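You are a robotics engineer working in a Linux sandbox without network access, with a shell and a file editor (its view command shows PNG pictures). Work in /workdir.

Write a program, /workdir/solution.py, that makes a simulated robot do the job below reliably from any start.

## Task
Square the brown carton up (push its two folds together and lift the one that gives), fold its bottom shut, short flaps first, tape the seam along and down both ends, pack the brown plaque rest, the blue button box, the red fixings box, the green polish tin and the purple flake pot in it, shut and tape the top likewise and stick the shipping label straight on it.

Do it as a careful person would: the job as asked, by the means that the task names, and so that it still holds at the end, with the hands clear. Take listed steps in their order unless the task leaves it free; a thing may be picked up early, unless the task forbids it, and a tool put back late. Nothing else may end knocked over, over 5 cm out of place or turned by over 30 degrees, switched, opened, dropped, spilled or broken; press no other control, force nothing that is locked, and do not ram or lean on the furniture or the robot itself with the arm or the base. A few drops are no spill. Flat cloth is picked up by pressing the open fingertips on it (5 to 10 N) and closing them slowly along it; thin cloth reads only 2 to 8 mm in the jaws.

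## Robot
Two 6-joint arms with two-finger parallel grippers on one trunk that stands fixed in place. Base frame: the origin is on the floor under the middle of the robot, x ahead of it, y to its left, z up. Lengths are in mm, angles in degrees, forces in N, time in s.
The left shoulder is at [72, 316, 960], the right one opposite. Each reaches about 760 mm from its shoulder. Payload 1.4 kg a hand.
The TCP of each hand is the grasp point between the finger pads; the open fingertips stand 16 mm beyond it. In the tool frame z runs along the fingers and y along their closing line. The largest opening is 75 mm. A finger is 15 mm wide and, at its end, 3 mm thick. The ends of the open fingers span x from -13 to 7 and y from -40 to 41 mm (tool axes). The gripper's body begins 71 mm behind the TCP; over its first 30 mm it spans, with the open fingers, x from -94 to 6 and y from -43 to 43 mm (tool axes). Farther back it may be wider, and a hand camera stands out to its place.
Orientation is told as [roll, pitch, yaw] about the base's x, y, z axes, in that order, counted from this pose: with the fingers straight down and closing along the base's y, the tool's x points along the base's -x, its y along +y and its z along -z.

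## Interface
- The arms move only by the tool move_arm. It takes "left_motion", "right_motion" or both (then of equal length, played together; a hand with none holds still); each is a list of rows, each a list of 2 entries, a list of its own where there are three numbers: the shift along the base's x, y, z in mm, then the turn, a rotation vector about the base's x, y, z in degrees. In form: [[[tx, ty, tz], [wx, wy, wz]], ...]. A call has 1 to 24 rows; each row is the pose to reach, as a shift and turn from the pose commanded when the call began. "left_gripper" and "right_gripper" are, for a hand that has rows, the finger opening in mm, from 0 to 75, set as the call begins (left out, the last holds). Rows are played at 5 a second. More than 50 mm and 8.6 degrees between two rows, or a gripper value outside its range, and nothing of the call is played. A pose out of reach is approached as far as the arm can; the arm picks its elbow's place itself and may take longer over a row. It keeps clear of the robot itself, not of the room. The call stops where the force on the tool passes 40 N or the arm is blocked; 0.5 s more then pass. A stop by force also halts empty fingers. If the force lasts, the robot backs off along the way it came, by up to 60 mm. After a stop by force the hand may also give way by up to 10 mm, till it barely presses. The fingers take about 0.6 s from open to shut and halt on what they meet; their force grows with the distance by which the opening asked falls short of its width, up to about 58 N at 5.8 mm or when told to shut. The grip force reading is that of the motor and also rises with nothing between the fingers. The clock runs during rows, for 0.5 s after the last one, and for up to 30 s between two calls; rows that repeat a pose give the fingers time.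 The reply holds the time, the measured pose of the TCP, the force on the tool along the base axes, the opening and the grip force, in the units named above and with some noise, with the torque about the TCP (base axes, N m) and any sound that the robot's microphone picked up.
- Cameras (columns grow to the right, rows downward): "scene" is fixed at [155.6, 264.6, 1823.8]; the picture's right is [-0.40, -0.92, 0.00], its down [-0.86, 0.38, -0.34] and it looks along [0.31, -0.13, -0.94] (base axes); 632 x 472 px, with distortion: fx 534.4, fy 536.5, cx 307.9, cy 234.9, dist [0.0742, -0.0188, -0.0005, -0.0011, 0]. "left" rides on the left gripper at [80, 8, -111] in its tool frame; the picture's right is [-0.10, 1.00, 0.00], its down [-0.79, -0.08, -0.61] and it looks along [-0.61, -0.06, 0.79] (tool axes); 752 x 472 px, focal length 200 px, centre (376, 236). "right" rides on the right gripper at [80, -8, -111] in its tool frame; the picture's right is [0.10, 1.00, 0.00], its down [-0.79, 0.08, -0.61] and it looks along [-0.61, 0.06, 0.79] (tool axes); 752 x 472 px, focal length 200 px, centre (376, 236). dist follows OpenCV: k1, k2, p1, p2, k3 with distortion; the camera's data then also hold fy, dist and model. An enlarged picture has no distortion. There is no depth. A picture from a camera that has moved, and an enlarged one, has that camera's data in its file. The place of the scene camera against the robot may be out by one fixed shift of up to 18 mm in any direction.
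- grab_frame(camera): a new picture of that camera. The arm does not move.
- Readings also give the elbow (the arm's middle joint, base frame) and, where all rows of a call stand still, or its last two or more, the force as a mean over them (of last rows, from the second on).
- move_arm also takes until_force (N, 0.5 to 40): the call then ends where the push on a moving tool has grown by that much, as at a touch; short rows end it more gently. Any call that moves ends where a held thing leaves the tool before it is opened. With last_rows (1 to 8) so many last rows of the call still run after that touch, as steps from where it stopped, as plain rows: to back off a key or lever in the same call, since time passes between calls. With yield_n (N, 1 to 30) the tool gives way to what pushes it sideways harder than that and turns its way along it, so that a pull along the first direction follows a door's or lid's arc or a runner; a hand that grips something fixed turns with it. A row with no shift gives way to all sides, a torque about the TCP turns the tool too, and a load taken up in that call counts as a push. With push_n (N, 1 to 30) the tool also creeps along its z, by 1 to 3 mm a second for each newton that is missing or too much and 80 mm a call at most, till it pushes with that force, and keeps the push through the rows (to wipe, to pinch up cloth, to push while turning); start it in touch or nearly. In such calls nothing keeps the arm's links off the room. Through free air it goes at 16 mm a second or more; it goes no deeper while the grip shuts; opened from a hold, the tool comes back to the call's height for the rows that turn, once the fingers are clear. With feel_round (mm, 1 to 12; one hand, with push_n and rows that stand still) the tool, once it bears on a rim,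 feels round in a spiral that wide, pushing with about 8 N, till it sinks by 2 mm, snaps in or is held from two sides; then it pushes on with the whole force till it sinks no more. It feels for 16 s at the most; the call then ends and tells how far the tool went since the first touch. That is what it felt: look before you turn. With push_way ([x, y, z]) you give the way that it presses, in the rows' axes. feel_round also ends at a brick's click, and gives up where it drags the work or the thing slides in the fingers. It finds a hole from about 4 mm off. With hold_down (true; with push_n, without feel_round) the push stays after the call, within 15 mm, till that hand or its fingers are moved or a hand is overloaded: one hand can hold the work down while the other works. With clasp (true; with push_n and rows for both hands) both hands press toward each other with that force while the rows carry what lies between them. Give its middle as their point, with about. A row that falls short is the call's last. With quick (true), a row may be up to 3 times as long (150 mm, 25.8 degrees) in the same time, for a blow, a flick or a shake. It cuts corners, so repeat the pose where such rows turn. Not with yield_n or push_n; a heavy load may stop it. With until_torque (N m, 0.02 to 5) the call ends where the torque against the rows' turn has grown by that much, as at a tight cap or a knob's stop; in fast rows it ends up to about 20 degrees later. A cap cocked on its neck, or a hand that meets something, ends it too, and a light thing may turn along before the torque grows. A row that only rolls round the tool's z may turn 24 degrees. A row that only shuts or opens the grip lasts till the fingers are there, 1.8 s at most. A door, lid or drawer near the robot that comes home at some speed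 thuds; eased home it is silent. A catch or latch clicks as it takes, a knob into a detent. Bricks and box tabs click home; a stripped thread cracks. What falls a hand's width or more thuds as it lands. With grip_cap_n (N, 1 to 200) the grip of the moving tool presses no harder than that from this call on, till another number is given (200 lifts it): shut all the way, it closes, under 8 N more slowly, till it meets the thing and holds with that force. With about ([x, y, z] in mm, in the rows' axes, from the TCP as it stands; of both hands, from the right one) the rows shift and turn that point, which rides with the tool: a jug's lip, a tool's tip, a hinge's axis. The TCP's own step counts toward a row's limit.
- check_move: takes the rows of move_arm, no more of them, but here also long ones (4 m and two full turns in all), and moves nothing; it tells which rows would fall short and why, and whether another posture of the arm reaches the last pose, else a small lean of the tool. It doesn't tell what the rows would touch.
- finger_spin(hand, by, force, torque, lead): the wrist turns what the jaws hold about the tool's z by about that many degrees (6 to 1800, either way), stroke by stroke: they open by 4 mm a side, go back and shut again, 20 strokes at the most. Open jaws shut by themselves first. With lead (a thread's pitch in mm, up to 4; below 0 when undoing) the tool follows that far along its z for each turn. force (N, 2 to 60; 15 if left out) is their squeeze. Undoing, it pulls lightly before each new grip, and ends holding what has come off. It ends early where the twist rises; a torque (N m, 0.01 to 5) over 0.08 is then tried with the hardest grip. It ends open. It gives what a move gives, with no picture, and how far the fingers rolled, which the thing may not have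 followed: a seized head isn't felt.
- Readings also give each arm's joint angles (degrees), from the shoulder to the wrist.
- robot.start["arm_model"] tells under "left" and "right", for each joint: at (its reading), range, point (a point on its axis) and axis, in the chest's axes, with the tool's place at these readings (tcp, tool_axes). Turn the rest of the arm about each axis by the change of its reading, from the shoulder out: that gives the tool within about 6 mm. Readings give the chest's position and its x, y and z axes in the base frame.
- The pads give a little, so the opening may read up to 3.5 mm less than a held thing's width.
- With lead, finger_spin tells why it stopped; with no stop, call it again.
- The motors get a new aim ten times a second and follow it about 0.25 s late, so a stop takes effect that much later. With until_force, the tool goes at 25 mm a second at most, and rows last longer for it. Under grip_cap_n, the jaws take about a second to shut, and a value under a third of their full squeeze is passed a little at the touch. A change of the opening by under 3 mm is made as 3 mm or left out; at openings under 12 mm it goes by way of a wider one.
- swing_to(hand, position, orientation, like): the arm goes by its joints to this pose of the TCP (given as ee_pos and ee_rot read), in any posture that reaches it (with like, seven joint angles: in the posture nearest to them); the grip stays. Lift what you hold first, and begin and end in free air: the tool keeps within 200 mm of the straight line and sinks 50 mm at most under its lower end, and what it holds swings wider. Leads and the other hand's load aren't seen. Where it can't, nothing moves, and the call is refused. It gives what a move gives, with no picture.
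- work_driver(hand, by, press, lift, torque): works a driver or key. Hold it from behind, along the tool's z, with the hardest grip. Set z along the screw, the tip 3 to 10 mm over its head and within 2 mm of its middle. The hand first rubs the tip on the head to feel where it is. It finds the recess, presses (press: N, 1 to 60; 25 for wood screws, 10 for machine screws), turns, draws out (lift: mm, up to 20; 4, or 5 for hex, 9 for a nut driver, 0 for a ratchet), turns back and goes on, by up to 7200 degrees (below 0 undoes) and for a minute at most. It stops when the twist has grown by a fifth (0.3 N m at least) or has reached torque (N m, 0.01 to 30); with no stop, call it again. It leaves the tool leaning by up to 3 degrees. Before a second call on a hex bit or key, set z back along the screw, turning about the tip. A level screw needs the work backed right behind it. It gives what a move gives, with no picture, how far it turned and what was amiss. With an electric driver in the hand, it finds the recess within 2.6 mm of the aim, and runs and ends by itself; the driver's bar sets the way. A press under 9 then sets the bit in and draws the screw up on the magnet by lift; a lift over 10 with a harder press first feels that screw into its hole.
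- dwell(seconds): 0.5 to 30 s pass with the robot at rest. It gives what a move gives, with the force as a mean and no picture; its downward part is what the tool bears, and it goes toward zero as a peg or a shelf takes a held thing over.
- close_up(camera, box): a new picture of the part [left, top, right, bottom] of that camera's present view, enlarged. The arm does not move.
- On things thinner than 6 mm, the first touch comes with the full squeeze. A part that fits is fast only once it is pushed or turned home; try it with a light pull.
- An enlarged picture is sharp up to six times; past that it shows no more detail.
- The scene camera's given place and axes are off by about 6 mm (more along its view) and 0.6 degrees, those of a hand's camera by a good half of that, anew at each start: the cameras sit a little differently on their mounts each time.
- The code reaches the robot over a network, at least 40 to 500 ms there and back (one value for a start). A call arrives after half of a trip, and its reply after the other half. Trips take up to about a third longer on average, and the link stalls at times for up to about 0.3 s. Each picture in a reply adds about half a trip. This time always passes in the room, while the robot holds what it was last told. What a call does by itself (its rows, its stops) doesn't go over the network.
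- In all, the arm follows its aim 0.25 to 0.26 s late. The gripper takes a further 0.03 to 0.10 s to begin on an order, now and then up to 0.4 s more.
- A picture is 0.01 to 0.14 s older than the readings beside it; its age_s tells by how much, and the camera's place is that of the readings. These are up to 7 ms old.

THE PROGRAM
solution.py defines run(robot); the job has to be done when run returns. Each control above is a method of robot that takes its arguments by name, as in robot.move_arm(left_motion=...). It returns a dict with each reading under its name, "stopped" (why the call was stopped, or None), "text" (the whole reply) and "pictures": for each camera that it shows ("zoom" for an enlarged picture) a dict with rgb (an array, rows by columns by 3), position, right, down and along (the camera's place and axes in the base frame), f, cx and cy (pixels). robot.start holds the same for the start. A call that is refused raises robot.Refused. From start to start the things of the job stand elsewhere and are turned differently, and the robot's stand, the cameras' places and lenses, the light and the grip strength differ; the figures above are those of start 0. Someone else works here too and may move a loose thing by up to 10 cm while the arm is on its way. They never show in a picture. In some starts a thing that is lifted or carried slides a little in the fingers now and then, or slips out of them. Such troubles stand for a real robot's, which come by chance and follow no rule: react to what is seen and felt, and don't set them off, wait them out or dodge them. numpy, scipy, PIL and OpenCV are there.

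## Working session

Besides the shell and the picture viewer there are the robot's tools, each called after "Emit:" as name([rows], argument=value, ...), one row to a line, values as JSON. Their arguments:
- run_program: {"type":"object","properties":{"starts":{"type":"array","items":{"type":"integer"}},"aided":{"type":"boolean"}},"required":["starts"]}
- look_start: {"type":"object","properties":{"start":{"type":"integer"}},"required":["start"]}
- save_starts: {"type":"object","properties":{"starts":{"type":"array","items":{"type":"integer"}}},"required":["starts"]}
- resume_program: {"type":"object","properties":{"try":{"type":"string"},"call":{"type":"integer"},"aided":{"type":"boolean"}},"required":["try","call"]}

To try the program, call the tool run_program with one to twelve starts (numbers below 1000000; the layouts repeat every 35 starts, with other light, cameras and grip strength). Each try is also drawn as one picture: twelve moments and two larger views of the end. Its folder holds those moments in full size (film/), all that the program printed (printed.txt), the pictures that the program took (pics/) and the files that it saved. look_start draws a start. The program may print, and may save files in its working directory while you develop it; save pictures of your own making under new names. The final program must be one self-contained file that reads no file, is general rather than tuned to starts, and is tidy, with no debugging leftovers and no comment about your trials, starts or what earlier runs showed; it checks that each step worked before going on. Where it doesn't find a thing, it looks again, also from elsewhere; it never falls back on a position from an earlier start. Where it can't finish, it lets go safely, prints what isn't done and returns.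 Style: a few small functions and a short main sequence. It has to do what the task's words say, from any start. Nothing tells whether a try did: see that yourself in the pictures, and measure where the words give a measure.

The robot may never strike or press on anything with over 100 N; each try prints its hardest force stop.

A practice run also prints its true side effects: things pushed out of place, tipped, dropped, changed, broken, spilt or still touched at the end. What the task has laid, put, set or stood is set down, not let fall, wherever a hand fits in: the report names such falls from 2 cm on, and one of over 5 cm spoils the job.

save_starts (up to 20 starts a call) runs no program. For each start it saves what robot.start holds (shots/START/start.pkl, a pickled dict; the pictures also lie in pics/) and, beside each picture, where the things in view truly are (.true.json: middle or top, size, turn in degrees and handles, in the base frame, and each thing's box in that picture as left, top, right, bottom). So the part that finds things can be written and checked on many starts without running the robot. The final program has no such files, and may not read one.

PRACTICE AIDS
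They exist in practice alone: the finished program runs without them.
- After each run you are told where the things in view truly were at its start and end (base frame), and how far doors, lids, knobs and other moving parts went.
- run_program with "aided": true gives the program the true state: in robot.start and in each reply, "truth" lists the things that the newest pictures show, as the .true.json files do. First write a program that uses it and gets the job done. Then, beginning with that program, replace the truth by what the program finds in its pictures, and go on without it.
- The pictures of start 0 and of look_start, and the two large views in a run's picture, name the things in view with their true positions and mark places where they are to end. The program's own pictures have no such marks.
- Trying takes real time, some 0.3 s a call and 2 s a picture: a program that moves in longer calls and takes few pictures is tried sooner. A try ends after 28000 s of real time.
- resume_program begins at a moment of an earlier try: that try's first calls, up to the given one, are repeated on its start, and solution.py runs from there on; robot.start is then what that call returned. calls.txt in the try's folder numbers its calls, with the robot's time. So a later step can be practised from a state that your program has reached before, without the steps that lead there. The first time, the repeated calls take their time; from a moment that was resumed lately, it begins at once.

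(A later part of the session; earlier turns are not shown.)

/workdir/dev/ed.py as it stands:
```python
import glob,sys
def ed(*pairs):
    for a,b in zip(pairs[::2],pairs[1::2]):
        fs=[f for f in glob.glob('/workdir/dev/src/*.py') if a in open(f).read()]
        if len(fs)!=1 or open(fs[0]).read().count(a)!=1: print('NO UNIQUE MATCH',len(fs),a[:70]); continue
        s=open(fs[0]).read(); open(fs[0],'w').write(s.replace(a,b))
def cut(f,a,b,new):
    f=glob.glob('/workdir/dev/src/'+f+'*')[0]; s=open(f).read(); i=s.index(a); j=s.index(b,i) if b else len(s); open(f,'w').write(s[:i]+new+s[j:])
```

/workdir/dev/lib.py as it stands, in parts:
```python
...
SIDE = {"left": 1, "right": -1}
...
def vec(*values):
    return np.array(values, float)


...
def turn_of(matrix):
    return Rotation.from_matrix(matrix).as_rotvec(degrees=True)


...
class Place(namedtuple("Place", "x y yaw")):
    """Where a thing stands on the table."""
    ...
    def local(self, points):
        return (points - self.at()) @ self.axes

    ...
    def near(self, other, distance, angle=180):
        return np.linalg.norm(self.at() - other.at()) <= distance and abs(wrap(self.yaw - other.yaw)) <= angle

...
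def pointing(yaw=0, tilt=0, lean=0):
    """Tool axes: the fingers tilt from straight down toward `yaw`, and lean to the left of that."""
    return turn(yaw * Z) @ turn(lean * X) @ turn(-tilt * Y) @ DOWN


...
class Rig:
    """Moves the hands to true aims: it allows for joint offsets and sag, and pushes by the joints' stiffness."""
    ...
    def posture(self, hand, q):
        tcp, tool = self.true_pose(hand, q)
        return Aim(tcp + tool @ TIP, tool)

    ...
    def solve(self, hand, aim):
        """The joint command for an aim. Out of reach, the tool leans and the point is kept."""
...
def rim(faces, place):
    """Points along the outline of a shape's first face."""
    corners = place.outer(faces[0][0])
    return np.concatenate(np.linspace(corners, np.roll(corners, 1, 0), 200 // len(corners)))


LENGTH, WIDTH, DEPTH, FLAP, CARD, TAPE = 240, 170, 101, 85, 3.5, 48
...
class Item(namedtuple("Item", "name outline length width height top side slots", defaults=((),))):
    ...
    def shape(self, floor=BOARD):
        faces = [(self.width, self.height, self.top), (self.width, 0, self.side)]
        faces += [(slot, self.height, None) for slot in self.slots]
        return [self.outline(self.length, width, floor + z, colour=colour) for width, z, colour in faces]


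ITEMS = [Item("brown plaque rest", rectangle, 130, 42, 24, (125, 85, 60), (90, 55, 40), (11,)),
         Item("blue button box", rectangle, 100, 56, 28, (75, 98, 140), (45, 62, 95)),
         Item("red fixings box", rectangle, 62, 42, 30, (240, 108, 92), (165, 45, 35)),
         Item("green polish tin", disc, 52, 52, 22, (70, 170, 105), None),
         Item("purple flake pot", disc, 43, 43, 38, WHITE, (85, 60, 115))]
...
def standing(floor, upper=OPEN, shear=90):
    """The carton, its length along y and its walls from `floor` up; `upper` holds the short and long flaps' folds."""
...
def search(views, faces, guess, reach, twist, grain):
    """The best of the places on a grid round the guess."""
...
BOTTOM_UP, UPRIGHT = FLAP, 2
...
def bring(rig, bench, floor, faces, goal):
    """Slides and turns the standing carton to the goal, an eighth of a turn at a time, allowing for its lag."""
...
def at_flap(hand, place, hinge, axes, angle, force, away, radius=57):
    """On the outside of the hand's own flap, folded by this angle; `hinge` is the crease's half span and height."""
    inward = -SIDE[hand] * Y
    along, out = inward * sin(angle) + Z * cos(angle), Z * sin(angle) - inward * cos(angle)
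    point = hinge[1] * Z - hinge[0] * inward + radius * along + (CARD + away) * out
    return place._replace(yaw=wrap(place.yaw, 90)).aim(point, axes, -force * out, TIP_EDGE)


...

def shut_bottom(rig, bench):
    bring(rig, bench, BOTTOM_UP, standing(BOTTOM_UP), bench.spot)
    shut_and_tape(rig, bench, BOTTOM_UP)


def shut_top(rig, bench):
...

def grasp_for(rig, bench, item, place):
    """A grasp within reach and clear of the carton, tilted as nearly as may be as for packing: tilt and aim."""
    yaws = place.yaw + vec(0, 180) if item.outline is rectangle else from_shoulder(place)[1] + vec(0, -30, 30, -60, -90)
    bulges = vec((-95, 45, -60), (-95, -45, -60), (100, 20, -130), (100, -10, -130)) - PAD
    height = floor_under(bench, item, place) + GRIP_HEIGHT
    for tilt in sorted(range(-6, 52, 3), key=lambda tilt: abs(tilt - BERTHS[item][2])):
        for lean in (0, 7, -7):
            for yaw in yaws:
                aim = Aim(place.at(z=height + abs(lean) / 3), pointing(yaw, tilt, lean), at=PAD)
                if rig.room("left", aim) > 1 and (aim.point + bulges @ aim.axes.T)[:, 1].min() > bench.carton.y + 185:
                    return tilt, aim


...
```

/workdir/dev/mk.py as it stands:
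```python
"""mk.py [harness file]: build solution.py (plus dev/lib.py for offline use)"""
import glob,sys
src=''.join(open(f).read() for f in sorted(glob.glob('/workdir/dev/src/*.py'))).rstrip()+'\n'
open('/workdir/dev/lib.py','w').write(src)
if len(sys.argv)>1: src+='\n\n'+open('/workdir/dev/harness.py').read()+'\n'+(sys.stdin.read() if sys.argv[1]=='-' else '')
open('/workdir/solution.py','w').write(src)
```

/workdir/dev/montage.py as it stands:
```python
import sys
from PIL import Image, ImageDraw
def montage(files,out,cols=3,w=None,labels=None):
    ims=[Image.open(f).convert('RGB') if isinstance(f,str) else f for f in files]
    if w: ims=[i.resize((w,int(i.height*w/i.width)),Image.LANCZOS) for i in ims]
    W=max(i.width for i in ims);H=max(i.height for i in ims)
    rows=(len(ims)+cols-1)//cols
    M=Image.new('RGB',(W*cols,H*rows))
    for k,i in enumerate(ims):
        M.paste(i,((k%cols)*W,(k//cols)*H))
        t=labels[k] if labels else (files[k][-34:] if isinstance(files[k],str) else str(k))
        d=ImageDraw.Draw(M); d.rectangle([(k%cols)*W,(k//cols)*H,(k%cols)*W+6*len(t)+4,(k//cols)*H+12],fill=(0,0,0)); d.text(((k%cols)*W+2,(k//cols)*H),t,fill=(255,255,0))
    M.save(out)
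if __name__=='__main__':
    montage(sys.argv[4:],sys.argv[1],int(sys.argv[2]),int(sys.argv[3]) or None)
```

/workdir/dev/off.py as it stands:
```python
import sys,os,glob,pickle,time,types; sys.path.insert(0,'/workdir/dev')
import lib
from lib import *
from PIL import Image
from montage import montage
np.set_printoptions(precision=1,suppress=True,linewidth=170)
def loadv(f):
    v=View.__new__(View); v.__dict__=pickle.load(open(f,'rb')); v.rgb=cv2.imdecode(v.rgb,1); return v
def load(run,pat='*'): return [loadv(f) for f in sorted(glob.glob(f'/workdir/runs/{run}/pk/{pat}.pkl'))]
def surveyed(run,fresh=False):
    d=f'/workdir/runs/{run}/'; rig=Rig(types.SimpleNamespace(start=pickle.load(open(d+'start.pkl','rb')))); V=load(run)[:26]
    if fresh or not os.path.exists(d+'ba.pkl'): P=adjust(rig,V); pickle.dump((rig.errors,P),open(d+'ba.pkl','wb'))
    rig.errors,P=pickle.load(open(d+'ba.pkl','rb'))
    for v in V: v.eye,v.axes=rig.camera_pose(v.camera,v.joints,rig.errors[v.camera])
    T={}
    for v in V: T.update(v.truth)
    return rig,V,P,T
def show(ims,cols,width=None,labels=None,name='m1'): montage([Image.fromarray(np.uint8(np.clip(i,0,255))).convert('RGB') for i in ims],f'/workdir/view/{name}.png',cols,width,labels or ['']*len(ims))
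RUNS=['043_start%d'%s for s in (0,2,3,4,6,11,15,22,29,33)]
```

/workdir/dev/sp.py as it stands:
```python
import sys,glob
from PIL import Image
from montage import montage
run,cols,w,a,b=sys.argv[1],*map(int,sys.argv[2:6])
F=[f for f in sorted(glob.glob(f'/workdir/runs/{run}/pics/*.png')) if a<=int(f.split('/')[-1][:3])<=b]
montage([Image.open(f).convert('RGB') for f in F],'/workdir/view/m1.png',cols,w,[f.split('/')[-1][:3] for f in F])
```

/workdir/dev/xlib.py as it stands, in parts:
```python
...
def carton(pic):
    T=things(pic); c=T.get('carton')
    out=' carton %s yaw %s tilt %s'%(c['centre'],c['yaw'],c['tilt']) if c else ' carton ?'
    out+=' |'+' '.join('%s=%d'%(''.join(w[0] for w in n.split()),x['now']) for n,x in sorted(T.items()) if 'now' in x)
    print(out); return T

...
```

Emit:
run_program(starts=[104], aided=true)

```text
start 104: the program ran to its end; ended at 197 s after 92 calls; force stops 0; side effects: none; picture: runs/093_start104/film.png
truly, at the start (base frame, mm): brown plaque rest middle [386.0, 360.0, 767.0], turned 124.0 degrees; brown carton inside top [452.0, 117.0, 828.0], turned -95.0 degrees; blue button box middle [610.0, 456.0, 769.0], turned 124.0 degrees; red fixings box middle [492.0, 479.0, 770.0], turned 124.0 degrees; green polish tin middle [470.0, 368.0, 766.0], turned 124.0 degrees; purple flake pot middle [548.0, 391.0, 774.0], turned 124.0 degrees; shipping label middle [459.0, -413.0, 830.0], turned -85.0 degrees; brown carton back bottom flap middle [388.0, -48.0, 752.0], turned to 0.0 degrees (shut 90.0, open 0.0); brown carton right bottom flap middle [389.0, -83.0, 745.0], turned to -0.0 degrees (shut 90.0, open 0.0); order board middle [499.0, 424.0, 747.0], turned 124.0 degrees; brown carton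 front bottom flap middle [403.0, 122.0, 742.0], turned to 0.0 degrees (shut 90.0, open 0.0); brown carton back wall middle [481.0, -56.0, 752.0], turned to 178.0 degrees (shut 90.0, open 0.0); brown carton right wall middle [478.0, -91.0, 745.0], turned to 2.0 degrees (shut 90.0, open 0.0); brown carton left bottom flap middle [410.0, 156.0, 749.0], turned to 0.0 degrees (shut 90.0, open 0.0); brown carton left wall middle [499.0, 148.0, 749.0], turned to 2.0 degrees (shut 90.0, open 0.0); brown carton back top flap middle [575.0, -64.0, 752.0], turned to 0.0 degrees (shut 90.0, open 0.0)
truly, at the end (base frame, mm): brown carton middle [336.0, 21.0, 876.0], turned -89.0 degrees; brown plaque rest middle [386.0, 360.0, 767.0], turned 124.0 degrees; brown carton inside top [423.0, 22.0, 921.0], turned -89.0 degrees; blue button box middle [610.0, 456.0, 769.0], turned 124.0 degrees; red fixings box middle [492.0, 479.0, 770.0], turned 124.0 degrees; green polish tin middle [470.0, 368.0, 766.0], turned 124.0 degrees; purple flake pot middle [548.0, 391.0, 774.0], turned 124.0 degrees; shipping label middle [459.0, -413.0, 830.0], turned -85.0 degrees; brown carton left bottom flap middle [421.0, 153.0, 966.0], turned to 0.0 degrees (shut 90.0, open 0.0); brown carton right bottom flap middle [424.0, -91.0, 966.0], turned to 0.0 degrees (shut 90.0, open 0.0); brown carton right wall middle [424.0, -91.0, 876.0], turned to 96.0 degrees (shut 90.0, open 0.0); brown carton left wall middle [421.0, 153.0, 876.0], turned to 96.0 degrees (shut 90.0, open 0.0); brown carton front bottom flap middle [336.0, 21.0, 970.0], turned to 0.1 degrees (shut 90.0, open 0.0); brown carton back bottom flap middle [509.0, 41.0, 970.0], turned to 0.0 degrees (shut 90.0, open 0.0); brown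 carton right top flap middle [424.0, -91.0, 787.0], turned to -0.0 degrees (shut 90.0, open 0.0); brown carton left top flap middle [421.0, 152.0, 787.0], turned to 1.2 degrees (shut 90.0, open 0.0)
truly, parts that move: brown carton back bottom flap turns from 90 (shut) to 0 (open) degrees: 0 at the start, 0 to 0 on the way, 0 at the end; brown carton right bottom flap turns from 90 (shut) to 0 (open) degrees: -0 at the start, -0 to -0 on the way, 0 at the end; brown carton front bottom flap turns from 90 (shut) to 0 (open) degrees: 0 at the start, 0 to 0.1 on the way, 0.1 at the end; brown carton back wall turns from 90 (shut) to 0 (open) degrees: 178 at the start, 45 to 178 on the way, 84 at the end; brown carton right wall turns from 90 (shut) to 0 (open) degrees: 2 at the start, 2 to 135 on the way, 96 at the end; brown carton left bottom flap turns from 90 (shut) to 0 (open) degrees: 0 at the start, 0 to 0 on the way, 0 at the end; brown carton left wall turns from 90 (shut) to 0 (open) degrees: 2 at the start, 2 to 122.8 on the way, 96 at the end; brown carton back top flap turns from 90 (shut) to 0 (open) degrees: 0 at the start, 0 to 0.4 on the way, 0.4 at the end
```

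```bash
cd /workdir/dev; python - <<'E'
from off import *
rig=Rig.__new__(Rig); rig.table=740*Z; rig.errors={"left": np.zeros(12), "right": np.zeros(12)}
def room(place,floor=BOTTOM_UP):
    def flap(hand, angle, force=0, away=0):
        axes = pointing(-90 * SIDE[hand], np.interp(angle, (0, 90, 135, 160), (60, 45, 30, 10)))
        return at_flap(hand, place, (LENGTH / 2, floor + DEPTH), axes, angle, force, away)
    st=[(-20, 0, 50), (-20, 0, 10),(0,), (22, 2), (45, 3), (68, 3), (90, 3), (110, 3), (130, 3), (150, 3),(70, 0, 30), (30, 0, 70)]
    return [int(min(rig.room(h,flap(h,*s)) for s in st)) for h in SIDE]
for x in (380,415,450,500,530):
    print(x,[[room(Place(x,y,w)) for w in (-6,6)] for y in (-100,-60,0,70,110,150)])
E
cut -c1-200 ../runs/092_start101/calls.txt | grep -n "swing_to"; ls ../runs/092_start101/pics | grep png | tr '\n' ' ' | sed 's/_zoom.png//g'
```

```text
380 [[[21, -8], [27, -23]], [[13, 2], [23, -15]], [[0, 20], [20, 0]], [[-17, 24], [0, 16]], [[-25, 28], [-10, 22]], [[-33, 20], [-19, 10]]]
415 [[[14, -7], [24, -27]], [[8, 2], [23, -19]], [[-4, 19], [19, -4]], [[-21, 24], [0, 10]], [[-29, 21], [-10, 11]], [[-38, 6], [-19, -8]]]
450 [[[-4, -8], [10, -36]], [[2, 2], [21, -25]], [[-10, 17], [17, -10]], [[-27, 19], [0, 4]], [[-39, 6], [-11, -11]], [[-54, -19], [-21, -30]]]
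500 [[[-30, -13], [-30, -45]], [[-30, -2], [-4, -40]], [[-31, 11], [11, -31]], [[-42, -10], [-5, -30]], [[-46, -30], [-16, -30]], [[-50, -30], [-28, -30]]]
530 [[[-30, -22], [-30, -43]], [[-30, -9], [-30, -38]], [[-30, -6], [-6, -30]], [[-40, -30], [-12, -30]], [[-44, -30], [-28, -30]], [[-48, -30], [-40, -30]]]
2:2 4.3 s swing_to
3:3 5.1 s swing_to
229:229 498.8 s swing_to
230:230 499.6 s swing_to
244:244 520.8 s swing_to
245:245 521.7 s swing_to
259:259 543.1 s swing_to
260:260 543.9 s swing_to
278:278 570.9 s swing_to
279:279 571.7 s swing_to
000_left.png 000_right.png 000_scene.png 005_left.png 006_right.png 008_left.png 009_right.png 012_left.png 013_right.png 015_left.png 016_right.png 019_left.png 020_right.png 022_left.png 023_right.png 027_left.png 028_right.png 030_left.png 031_right.png 034_left.png 035_right.png 037_left.png 038_right.png 041_left.png 042_right.png 043_scene.png 044 045 046 049 050 051 059 060 061 069 070 071 081 082 084 096 097 098 111 112 113 119 120 121 128 129 130 136 137 138 144 145 146 156 157 159 161 164_right.png 166_right.png 169_right.png 190 191 192 193 199 200 201 206 207 208 220 221 222 233 234 235 240 241 242 248 249 250 252 254 262 266 267 268 270 272 277 282 283 284 286 288 293 297 298 299 302 304 311 313 317 318 319 321 324 334 336 337 338 340 343 353 355 356 357 359 362 372 374 375 376 378 381 391 393 394 395 397 399 402 412 414 415 416 423 424 425 430 431 432 437 438 439 449 450 452 454 457_right.png 459_right.png 461_right.png 481 483 484 485 488 495 496 497 511 512 513 
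```

```bash
cd /workdir/dev; python - <<'E'
from off import *
rig=Rig.__new__(Rig); rig.table=740*Z; rig.errors={"left": np.zeros(12), "right": np.zeros(12)}; rig.load={}
def dev(place,floor=BOTTOM_UP):
    def flap(hand, angle, force=0, away=0):
        axes = pointing(-90 * SIDE[hand], np.interp(angle, (0, 90, 135, 160), (60, 45, 30, 10)))
        return at_flap(hand, place, (LENGTH / 2, floor + DEPTH), axes, angle, 0, away)
    st=[(-20, 0, 50), (0,), (45, 3), (90, 3), (130, 3), (150, 3), (30, 0, 70)]
    out=[]
    for h in SIDE:
        e=[]
        for s in st:
            a=flap(h,*s); p=rig.posture(h,rig.solve(h,a)); e.append(int(np.linalg.norm(turn_of(p.axes@a.axes.T))))
        out.append(max(e))
    return out
for x in (380,415,450,500,530):
    print(x,[[dev(Place(x,y,w)) for w in (-6,6)] for y in (-100,-60,0,70,110,150)])
E
python sp.py 092_start101 4 370 248 293
```

```text
380 [[[0, 4], [0, 13]], [[0, 0], [0, 8]], [[0, 0], [0, 0]], [[9, 0], [0, 0]], [[14, 0], [6, 0]], [[20, 0], [12, 0]]]
415 [[[0, 4], [0, 13]], [[0, 0], [0, 8]], [[1, 0], [0, 1]], [[9, 0], [0, 0]], [[14, 0], [5, 0]], [[19, 0], [10, 1]]]
450 [[[1, 3], [0, 14]], [[0, 0], [0, 9]], [[3, 0], [0, 3]], [[10, 0], [0, 0]], [[15, 0], [5, 2]], [[19, 3], [10, 7]]]
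500 [[[9, 5], [5, 15]], [[5, 1], [1, 12]], [[7, 0], [0, 7]], [[13, 2], [2, 6]], [[16, 6], [6, 10]], [[20, 11], [10, 15]]]
530 [[[15, 6], [10, 17]], [[11, 2], [6, 14]], [[11, 1], [1, 11]], [[15, 7], [3, 12]], [[18, 11], [7, 16]], [[22, 16], [11, 20]]]
```

View /workdir/view/m1.png

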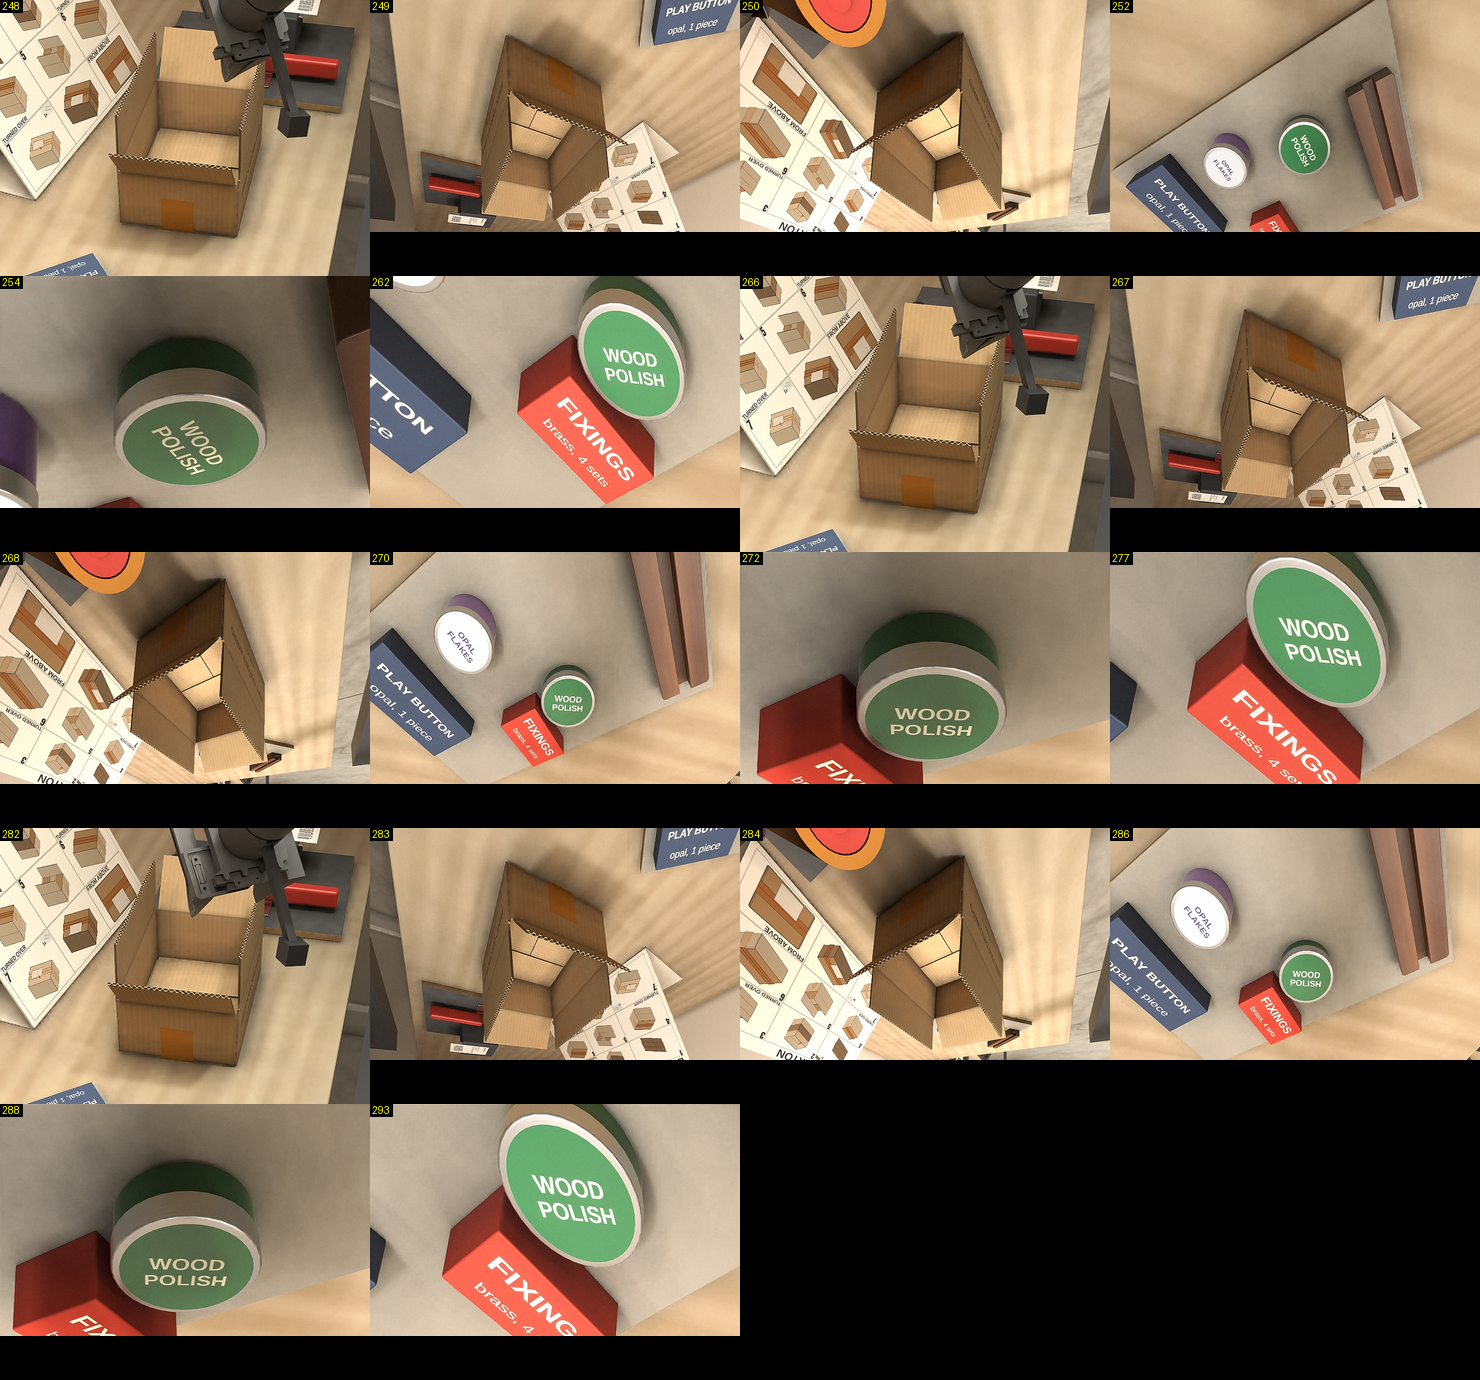

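```bash
cd /workdir/dev; python mk.py; cat > gb.py <<'E'
from off import *
import re
seen={}
for run in sorted(glob.glob('/workdir/runs/0[789]*_start*')):
    if not os.path.exists(run+'/log.txt') or int(run.split('/')[-1][:3])<73: continue
    L=open(run+'/log.txt').read().split('\n')
    for i,l in enumerate(L):
        if l.startswith('==') and l.endswith('take_item'):
            n=int(l.split()[1]); d,b,items,reply=pickle.load(open(f'{run}/state_{n}.pkl','rb'))
            j=next((k for k in range(i+1,len(L)) if 'STILL' in L[k] or L[k].startswith('==')),None)
            if j is None or 'STILL' not in L[j]: continue
            see=[x for x in L[i:j] if x.startswith('SEE')][-2]
            item=next(it for it in ITEMS if it.name in see); place=Place(*map(float,re.search(r'\[(.*?)\]',see).group(1).split()))
            rig=Rig.__new__(Rig); rig.__dict__=d; bench=types.SimpleNamespace(**{k:Place(*v) for k,v in b.items()},items={it:Place(*p) for it,p in zip(ITEMS,items)})
            seen[run.split('/')[-1],n]=rig,bench,item,place
if __name__=='__main__':
    out={}
    for k,(rig,bench,item,place) in seen.items():
        g=grasp_for(rig,bench,item,place)
        if not g: print(k,item.name,'none'); continue
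        tilt,aim=g; yaw=np.degrees(np.arctan2(aim.axes[1,1],aim.axes[0,1]))-90
        others=np.concatenate([rim(o.shape(),p) for o,p in bench.items.items() if o is not item])
        x,y,z=place._replace(yaw=yaw).local(others).T; m=(x<14)&(x>-14-tilt/2)&(abs(y)>item.width/2)
        out.setdefault(item.name,[]).append((int(np.r_[abs(y[m])-item.width/2,99].min()),k[0],k[1],tilt))
    for n,v in out.items(): print(n,len(v),sorted(v)[:8])
E
python gb.py
```

```text
green polish tin 61 [(4, '079_start49', 288, 39), (13, '086_start41', 201, 39), (14, '091_start93', 208, 39), (16, '075_start6', 200, 39), (16, '087_start58', 215, 39), (17, '075_start10', 228, 39), (17, '087_start66', 209, 39), (18, '079_start54', 214, 39)]
purple flake pot 60 [(14, '091_start91', 272, 12), (29, '079_start46', 221, 12), (31, '079_start38', 248, 12), (32, '075_start32', 229, 12), (32, '087_start67', 237, 12), (32, '091_start88', 262, 12), (33, '079_start42', 269, 12), (33, '087_start56', 287, 12)]
brown plaque rest 61 [(10, '079_start49', 270, 0), (24, '079_start47', 223, 0), (41, '079_start38', 216, 0), (41, '079_start47', 208, 0), (41, '091_start84', 234, 0), (42, '086_start59', 233, 27), (43, '091_start88', 226, 0), (46, '079_start53', 251, 0)]
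blue button box 63 [(31, '091_start85', 212, -6), (37, '091_start85', 195, -6), (38, '075_start15', 200, -6), (38, '075_start2', 200, -6), (38, '075_start4', 214, -6), (38, '079_start36', 200, -6), (38, '086_start37', 208, -6), (38, '086_start50', 194, -6)]
red fixings box 61 [(99, '075_start10', 292, 42), (99, '075_start13', 246, 39), (99, '075_start15', 216, 39), (99, '075_start2', 258, 39), (99, '075_start22', 214, 39), (99, '075_start25', 269, 39), (99, '075_start32', 293, 39), (99, '075_start34', 268, 39)]
```

```bash
cd /workdir; ./G 079_start49 250 300 | grep -v "stand_back\|carton\|shows_inside\|put_item" | cut -c1-150
```

```text
== 252 t576 real 818 take_item
 . 253 t582 home_in:786 l [399 302 30] e[3 -3 0] F[-4 0 -1] w66
SEE 254 t582 red fixings box at rest [402.6 326.4 -7.1] off [6.1 21. 2.4] s1.77 cpu1
 . 255 t584 home_in:786 l [401 325 31] e[-2 -2 1] F[-3 0 0] w66
SEE 256 t584 red fixings box at rest [403.3 325.8 -7.1] off [0.7 -0.7 0. ] s1.65 cpu1
 . 257 t589 take_item:1296 l [400 326 95] e[-3 1 0] F[1 -1 2] w66
SEE 258 t589 red fixings box at rest [402.5 326.4 -7.1] off [-0.8 0.7 0. ] s0.52 cpu0
 STILL 258 True
 . 259 t592 take_item:1300 l [401 326 29] e[-2 0 -1] F[0 0 2] w66
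 . 260 t595 take_item:1301 l [404 327 31] e[1 1 1] F[0 0 0] w42
== 270 t613 real 856 take_item
 . 271 t618 home_in:786 l [413 144 30] e[2 -3 0] F[-4 2 -1] w66
SEE 272 t618 brown plaque rest at rest [426.2 163.1 -3.7] off [15.1 16.4 5.6] s1.50 cpu1
 . 273 t621 home_in:786 l [423 163 30] e[-3 -1 0] F[-3 1 0] w66
SEE 274 t621 brown plaque rest at rest [431.6 162.4 -3. ] off [5.4 -0.7 0.7] s1.39 cpu1
 . 275 t624 take_item:1296 l [430 161 99] e[-2 -2 4] F[0 0 1] w66
SEE 276 t624 brown plaque rest at rest [428.9 162.4 -3.7] off [-2.7 0. -0.7] s0.93 cpu0
 STILL 276 True
 . 277 t628 take_item:1300 l [430 162 33] e[-1 -1 3] F[-3 0 2] w66
 . 278 t631 take_item:1301 l [430 163 31] e[-1 0 1] F[-4 0 1] w42
== 288 t649 real 895 take_item
 . 289 t654 home_in:786 l [463 211 31] e[1 -3 1] F[-4 0 -1] w75
SEE 290 t654 green polish tin at rest [472.3 239.2 0. ] off [10.3 24.9 0. ] s0.86 cpu0
 . 291 t656 home_in:786 l [470 238 30] e[-2 -1 0] F[-3 0 -1] w75
SEE 292 t656 green polish tin at rest [471.6 237.7 0. ] off [-0.7 -1.5 0. ] s0.96 cpu0
 . 293 t660 take_item:1296 l [467 239 95] e[-5 1 0] F[0 0 2] w75
SEE 294 t660 green polish tin at rest [468.1 238.4 0. ] off [-3.5 0.7 0. ] s0.26 cpu0
 STILL 294 True
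 . 295 t663 take_item:1300 l [470 238 30] e[-2 0 0] F[-1 1 2] w75
 . 296 t666 take_item:1301 l [470 237 30] e[-1 -1 0] F[-3 0 2] w53
```

```bash
cd /workdir/dev; python - <<'E'
import gb,pickle
from off import *
pickle.dump({k:(lambda g:(g[0],g[1].axes))(grasp_for(*v)) for k,v in gb.seen.items()},open('/tmp/g0.pkl','wb'))
from ed import *
ed('''def grasp_for(rig, bench, item, place):''','''def hemmed_in(bench, item, place):
    """Whether another thing is in the way of fingers that close on this one along the place's y."""
    others = np.concatenate([rim(other.shape(), seen) for other, seen in bench.items.items() if other != item])
    x, y, _ = place.local(others).T
    return ((abs(x + 5) < 20) & (abs(y) < item.width / 2 + 18)).any()


def grasp_for(rig, bench, item, place):''',
'''    bulges = vec(''','''    yaws = [yaw for yaw in yaws if not hemmed_in(bench, item, place._replace(yaw=yaw))] or yaws
    bulges = vec(''',
'''def shut_bottom(rig, bench):
    bring(rig, bench, BOTTOM_UP, standing(BOTTOM_UP), bench.spot)
''','''def shut_bottom(rig, bench):
    # With all its flaps open the carton shears easily, so it is slid only if it has to be.
    if not bench.carton.near(bench.turning, 40, 10):
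        bring(rig, bench, BOTTOM_UP, standing(BOTTOM_UP), bench.turning)
''')
E
python mk.py; python - <<'E'
import gb,pickle
from off import *
old=pickle.load(open('/tmp/g0.pkl','rb'))
for k,v in gb.seen.items():
    g=grasp_for(*v)
    if not g: print(k,'none'); continue
    d=turn_of(g[1].axes@old[k][1].T)
    if np.linalg.norm(d)>1: print(k,v[2].name,old[k][0],g[0],d)
E
```

```text
('079_start49', 288) green polish tin 39 39 [-0.  0. 30.]
('091_start91', 272) purple flake pot 12 15 [-15.8  -1.7  89.5]
```

```bash
cd /workdir/dev; python mk.py - </dev/null
```

```text
(no output)
```

Emit:
run_program(starts=[115,138,140,112,139,137,116,119,124,131,132,109])

```text
start 115: the program ran to its end; ended at 933 s after 423 calls; force stops 0; side effects: none; picture: runs/094_start115/film.png
truly, at the start (base frame, mm): brown carton middle [463.0, 128.0, 742.0], turned -98.0 degrees; brown plaque rest middle [594.0, 568.0, 767.0], turned 37.0 degrees; brown carton inside top [418.0, 134.0, 828.0], turned -98.0 degrees; blue button box middle [701.0, 349.0, 769.0], turned 37.0 degrees; red fixings box middle [719.0, 468.0, 770.0], turned 37.0 degrees; green polish tin middle [607.0, 484.0, 766.0], turned 37.0 degrees; purple flake pot middle [633.0, 407.0, 774.0], turned 37.0 degrees; shipping label middle [445.0, -387.0, 830.0], turned -95.0 degrees; brown carton back bottom flap middle [345.0, -27.0, 752.0], turned to 0.0 degrees (shut 90.0, open 0.0); brown carton right bottom flap middle [344.0, -62.0, 745.0], turned to -0.0 degrees (shut 90.0, open 0.0); brown carton back wall middle [438.0, -40.0, 752.0], turned to 178.0 degrees (shut 90.0, open 0.0); brown carton right wall middle [433.0, -75.0, 745.0], turned to 2.0 degrees (shut 90.0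, open 0.0); brown carton front bottom flap middle [370.0, 141.0, 742.0], turned to 0.0 degrees (shut 90.0, open 0.0); brown carton left bottom flap middle [379.0, 175.0, 749.0], turned to 0.0 degrees (shut 90.0, open 0.0); brown carton back top flap middle [531.0, -54.0, 752.0], turned to 0.0 degrees (shut 90.0, open 0.0); brown carton left wall middle [468.0, 162.0, 749.0], turned to 2.0 degrees (shut 90.0, open 0.0)
truly, at the end (base frame, mm): brown carton middle [491.0, -127.0, 792.0], turned -169.0 degrees; brown carton inside top [474.0, -42.0, 748.0], turned -169.0 degrees; blue button box middle [524.0, -7.0, 761.0], turned -168.0 degrees; red fixings box middle [398.0, -94.0, 762.0], turned -169.0 degrees; purple flake pot middle [445.0, -18.0, 765.0], turned -77.0 degrees; shipping label middle [484.0, -79.0, 845.0], turned -78.0 degrees; brown carton right top flap middle [397.0, -57.0, 839.0], turned to 90.0 degrees (shut 90.0, open 0.0); brown carton front top flap middle [482.0, -85.0, 843.0], turned to 90.2 degrees (shut 90.0, open 0.0); brown carton right wall middle [354.0, -65.0, 792.0], turned to 89.9 degrees (shut 90.0, open 0.0); brown carton back top flap middle [466.0, 1.0, 843.0], turned to 90.2 degrees (shut 90.0, open 0.0); red tape gun middle [509.0, -239.0, 784.0], turned -7.0 degrees; label feeder middle [471.0, -390.0, 792.0], turned -95.0 degrees; brown carton left top flap middle [551.0, -27.0, 839.0], turned to 90.0 degrees (shut 90.0, open 0.0); packing board middle [497.0, -320.0, 747.0], turned -95.0 degrees; brown carton front bottom flap middle [482.0, -85.0, 742.0], turned to 90.0 degrees (shut 90.0, open 0.0); brown carton back wall middle [457.0, 43.0, 792.0], turned to 90.1 degrees (shut 90.0, open 0.0)
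truly, parts that move: brown carton back bottom flap turns from 90 (shut) to 0 (open) degrees: 0 at the start, -1.5 to 90.4 on the way, 90 at the end; brown carton right bottom flap turns from 90 (shut) to 0 (open) degrees: -0 at the start, -0 to 143.1 on the way, 89.7 at the end; brown carton back wall turns from 90 (shut) to 0 (open) degrees: 178 at the start, 45 to 178 on the way, 90.1 at the end; brown carton right wall turns from 90 (shut) to 0 (open) degrees: 2 at the start, 2 to 135 on the way, 89.9 at the end; brown carton front bottom flap turns from 90 (shut) to 0 (open) degrees: 0 at the start, -1.4 to 90.4 on the way, 90 at the end; brown carton left bottom flap turns from 90 (shut) to 0 (open) degrees: 0 at the start, 0 to 147.8 on the way, 89.7 at the end; brown carton back top flap turns from 90 (shut) to 0 (open) degrees: 0 at the start, 0 to 90.3 on the way, 90.2 at the end; brown carton left wall turns from 90 (shut) to 0 (open) degrees: 2 at the start, 2 to 117.3 on the way, 89.9 at the end

start 138: the program ran to its end; ended at 865 s after 389 calls; force stops 0; side effects: none; picture: runs/094_start138/film.png
truly, at the start (base frame, mm): brown carton middle [343.0, 144.0, 742.0], turned -66.0 degrees; brown plaque rest middle [574.0, 559.0, 767.0], turned -54.0 degrees; brown carton inside top [302.0, 126.0, 828.0], turned -66.0 degrees; blue button box middle [353.0, 455.0, 769.0], turned -54.0 degrees; red fixings box middle [472.0, 436.0, 770.0], turned -54.0 degrees; green polish tin middle [490.0, 548.0, 766.0], turned -54.0 degrees; purple flake pot middle [413.0, 523.0, 774.0], turned -54.0 degrees; shipping label middle [354.0, -387.0, 830.0], turned -86.0 degrees; brown carton back bottom flap middle [325.0, -49.0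, 752.0], turned to 0.0 degrees (shut 90.0, open 0.0); brown carton front bottom flap middle [257.0, 106.0, 742.0], turned to 0.0 degrees (shut 90.0, open 0.0); brown carton left bottom flap middle [246.0, 140.0, 749.0], turned to 0.0 degrees (shut 90.0, open 0.0); brown carton back wall middle [411.0, -12.0, 752.0], turned to 178.0 degrees (shut 90.0, open 0.0); brown carton left wall middle [328.0, 176.0, 749.0], turned to 2.0 degrees (shut 90.0, open 0.0); order board middle [463.0, 491.0, 747.0], turned -54.0 degrees; brown carton back top flap middle [497.0, 26.0, 752.0], turned to 0.0 degrees (shut 90.0, open 0.0); brown carton front top flap middle [429.0, 182.0, 742.0], turned to 0.0 degrees (shut 90.0, open 0.0)
truly, at the end (base frame, mm): brown carton middle [462.0, -121.0, 792.0], turned -167.0 degrees; brown carton inside top [443.0, -36.0, 748.0], turned -167.0 degrees; shipping label middle [447.0, -72.0, 845.0], turned -77.0 degrees; brown carton right top flap middle [366.0, -53.0, 839.0], turned to 90.0 degrees (shut 90.0, open 0.0); brown carton front top flap middle [452.0, -78.0, 843.0], turned to 90.2 degrees (shut 90.0, open 0.0); red tape gun middle [381.0, -230.0, 784.0], turned 2.0 degrees; brown carton right wall middle [324.0, -62.0, 792.0], turned to 89.8 degrees (shut 90.0, open 0.0); label feeder middle [380.0, -385.0, 792.0], turned -86.0 degrees; brown carton back top flap middle [433.0, 7.0, 843.0], turned to 90.2 degrees (shut 90.0, open 0.0); packing board middle [394.0, -312.0, 747.0], turned -86.0 degrees; brown carton left top flap middle [519.0, -19.0, 839.0], turned to 90.0 degrees (shut 90.0, open 0.0); brown carton front bottom flap middle [452.0, -78.0, 742.0], turned to 90.0 degrees (shut 90.0, open 0.0); order board middle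 [463.0, 491.0, 747.0], turned -54.0 degrees; brown carton back wall middle [423.0, 49.0, 792.0], turned to 90.2 degrees (shut 90.0, open 0.0)
truly, parts that move: brown carton back bottom flap turns from 90 (shut) to 0 (open) degrees: 0 at the start, 0 to 90.3 on the way, 90 at the end; brown carton front bottom flap turns from 90 (shut) to 0 (open) degrees: 0 at the start, 0 to 90.3 on the way, 90 at the end; brown carton left bottom flap turns from 90 (shut) to 0 (open) degrees: 0 at the start, 0 to 144.1 on the way, 89.7 at the end; brown carton back wall turns from 90 (shut) to 0 (open) degrees: 178 at the start, 45 to 178 on the way, 90.2 at the end; brown carton left wall turns from 90 (shut) to 0 (open) degrees: 2 at the start, 2 to 118.9 on the way, 89.8 at the end; brown carton back top flap turns from 90 (shut) to 0 (open) degrees: 0 at the start, -0.4 to 90.3 on the way, 90.2 at the end; brown carton front top flap turns from 90 (shut) to 0 (open) degrees: 0 at the start, -6.9 to 90.3 on the way, 90.2 at the end; brown carton left top flap turns from 90 (shut) to 0 (open) degrees: 0 at the start, -76 to 137.2 on the way, 90 at the end

start 140: the program ran to its end; ended at 896 s after 402 calls; force stops 0; side effects: none; picture: runs/094_start140/film.png
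truly, at the start (base frame, mm): brown carton middle [487.0, 133.0, 742.0], turned -90.0 degrees; brown plaque rest middle [454.0, 527.0, 767.0], turned 67.0 degrees; brown carton inside top [442.0, 133.0, 828.0], turned -90.0 degrees; blue button box middle [656.0, 390.0, 769.0], turned 67.0 degrees; red fixings box middle [612.0, 502.0, 770.0], turned 67.0 degrees; green polish tin middle [507.0, 460.0, 766.0], turned 67.0 degrees; purple flake pot middle [567.0, 407.0, 774.0], turned 67.0 degrees; shipping label middle [465.0, -407.0, 830.0], turned -88.0 degrees; brown carton back bottom flap middle [394.0, -38.0, 752.0], turned to 0.0 degrees (shut 90.0, open 0.0); brown carton right bottom flap middle [398.0, -73.0, 745.0], turned to -0.0 degrees (shut 90.0, open 0.0); brown carton front bottom flap middle [393.0, 132.0, 742.0], turned to 0.0 degrees (shut 90.0, open 0.0); brown carton left bottom flap middle [396.0, 168.0, 749.0], turned to 0.0 degrees (shut 90.0, open 0.0); brown carton back wall middle [488.0, -37.0, 752.0], turned to 178.0 degrees (shut 90.0, open 0.0); brown carton left wall middle [486.0, 168.0, 749.0], turned to 2.0 degrees (shut 90.0, open 0.0); brown carton back top flap middle [582.0, -36.0, 752.0], turned to 0.0 degrees (shut 90.0, open 0.0); red tape gun middle [502.0, -248.0, 784.0], turned 2.0 degrees
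truly, at the end (base frame, mm): brown carton middle [459.0, -130.0, 792.0], turned -170.0 degrees; brown carton inside top [444.0, -44.0, 748.0], turned -170.0 degrees; blue button box middle [500.0, -9.0, 761.0], turned -170.0 degrees; shipping label middle [457.0, -83.0, 845.0], turned -79.0 degrees; brown carton right top flap middle [366.0, -58.0, 839.0], turned to 90.0 degrees (shut 90.0, open 0.0); brown carton front top flap middle [451.0, -87.0, 843.0], turned to 90.2 degrees (shut 90.0, open 0.0); brown carton right wall middle [324.0, -66.0, 792.0], turned to 89.8 degrees (shut 90.0, open 0.0); brown carton back top flap middle [436.0, -1.0, 843.0], turned to 90.2 degrees (shut 90.0, open 0.0); red tape gun middle [502.0, -251.0, 784.0], turned 0.0 degrees; label feeder middle [491.0, -406.0, 792.0], turned -88.0 degrees; brown carton left top flap middle [521.0, -31.0, 839.0], turned to 90.0 degrees (shut 90.0, open 0.0); packing board middle [507.0, -334.0, 747.0], turned -88.0 degrees; brown carton front bottom flap middle [451.0, -87.0, 742.0], turned to 90.0 degrees (shut 90.0, open 0.0); brown carton back wall middle [428.0, 41.0, 792.0], turned to 90.2 degrees (shut 90.0, open 0.0)
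truly, parts that move: brown carton back bottom flap turns from 90 (shut) to 0 (open) degrees: 0 at the start, 0 to 90.3 on the way, 90 at the end; brown carton right bottom flap turns from 90 (shut) to 0 (open) degrees: -0 at the start, -0 to 142.3 on the way, 89.7 at the end; brown carton front bottom flap turns from 90 (shut) to 0 (open) degrees: 0 at the start, 0 to 90.3 on the way, 90 at the end; brown carton left bottom flap turns from 90 (shut) to 0 (open) degrees: 0 at the start, 0 to 145.6 on the way, 89.7 at the end; brown carton back wall turns from 90 (shut) to 0 (open) degrees: 178 at the start, 45 to 178 on the way, 90.2 at the end; brown carton left wall turns from 90 (shut) to 0 (open) degrees: 2 at the start, 2 to 122.1 on the way, 89.8 at the end; brown carton back top flap turns from 90 (shut) to 0 (open) degrees: 0 at the start, -0.4 to 90.3 on the way, 90.2 at the end; brown carton left top flap turns from 90 (shut) to 0 (open) degrees: 0 at the start, -77.4 to 137.2 on the way, 90 at the end

start 112: the program ran to its end; ended at 972 s after 383 calls; force stops 0; side effects: none; picture: runs/094_start112/film.png
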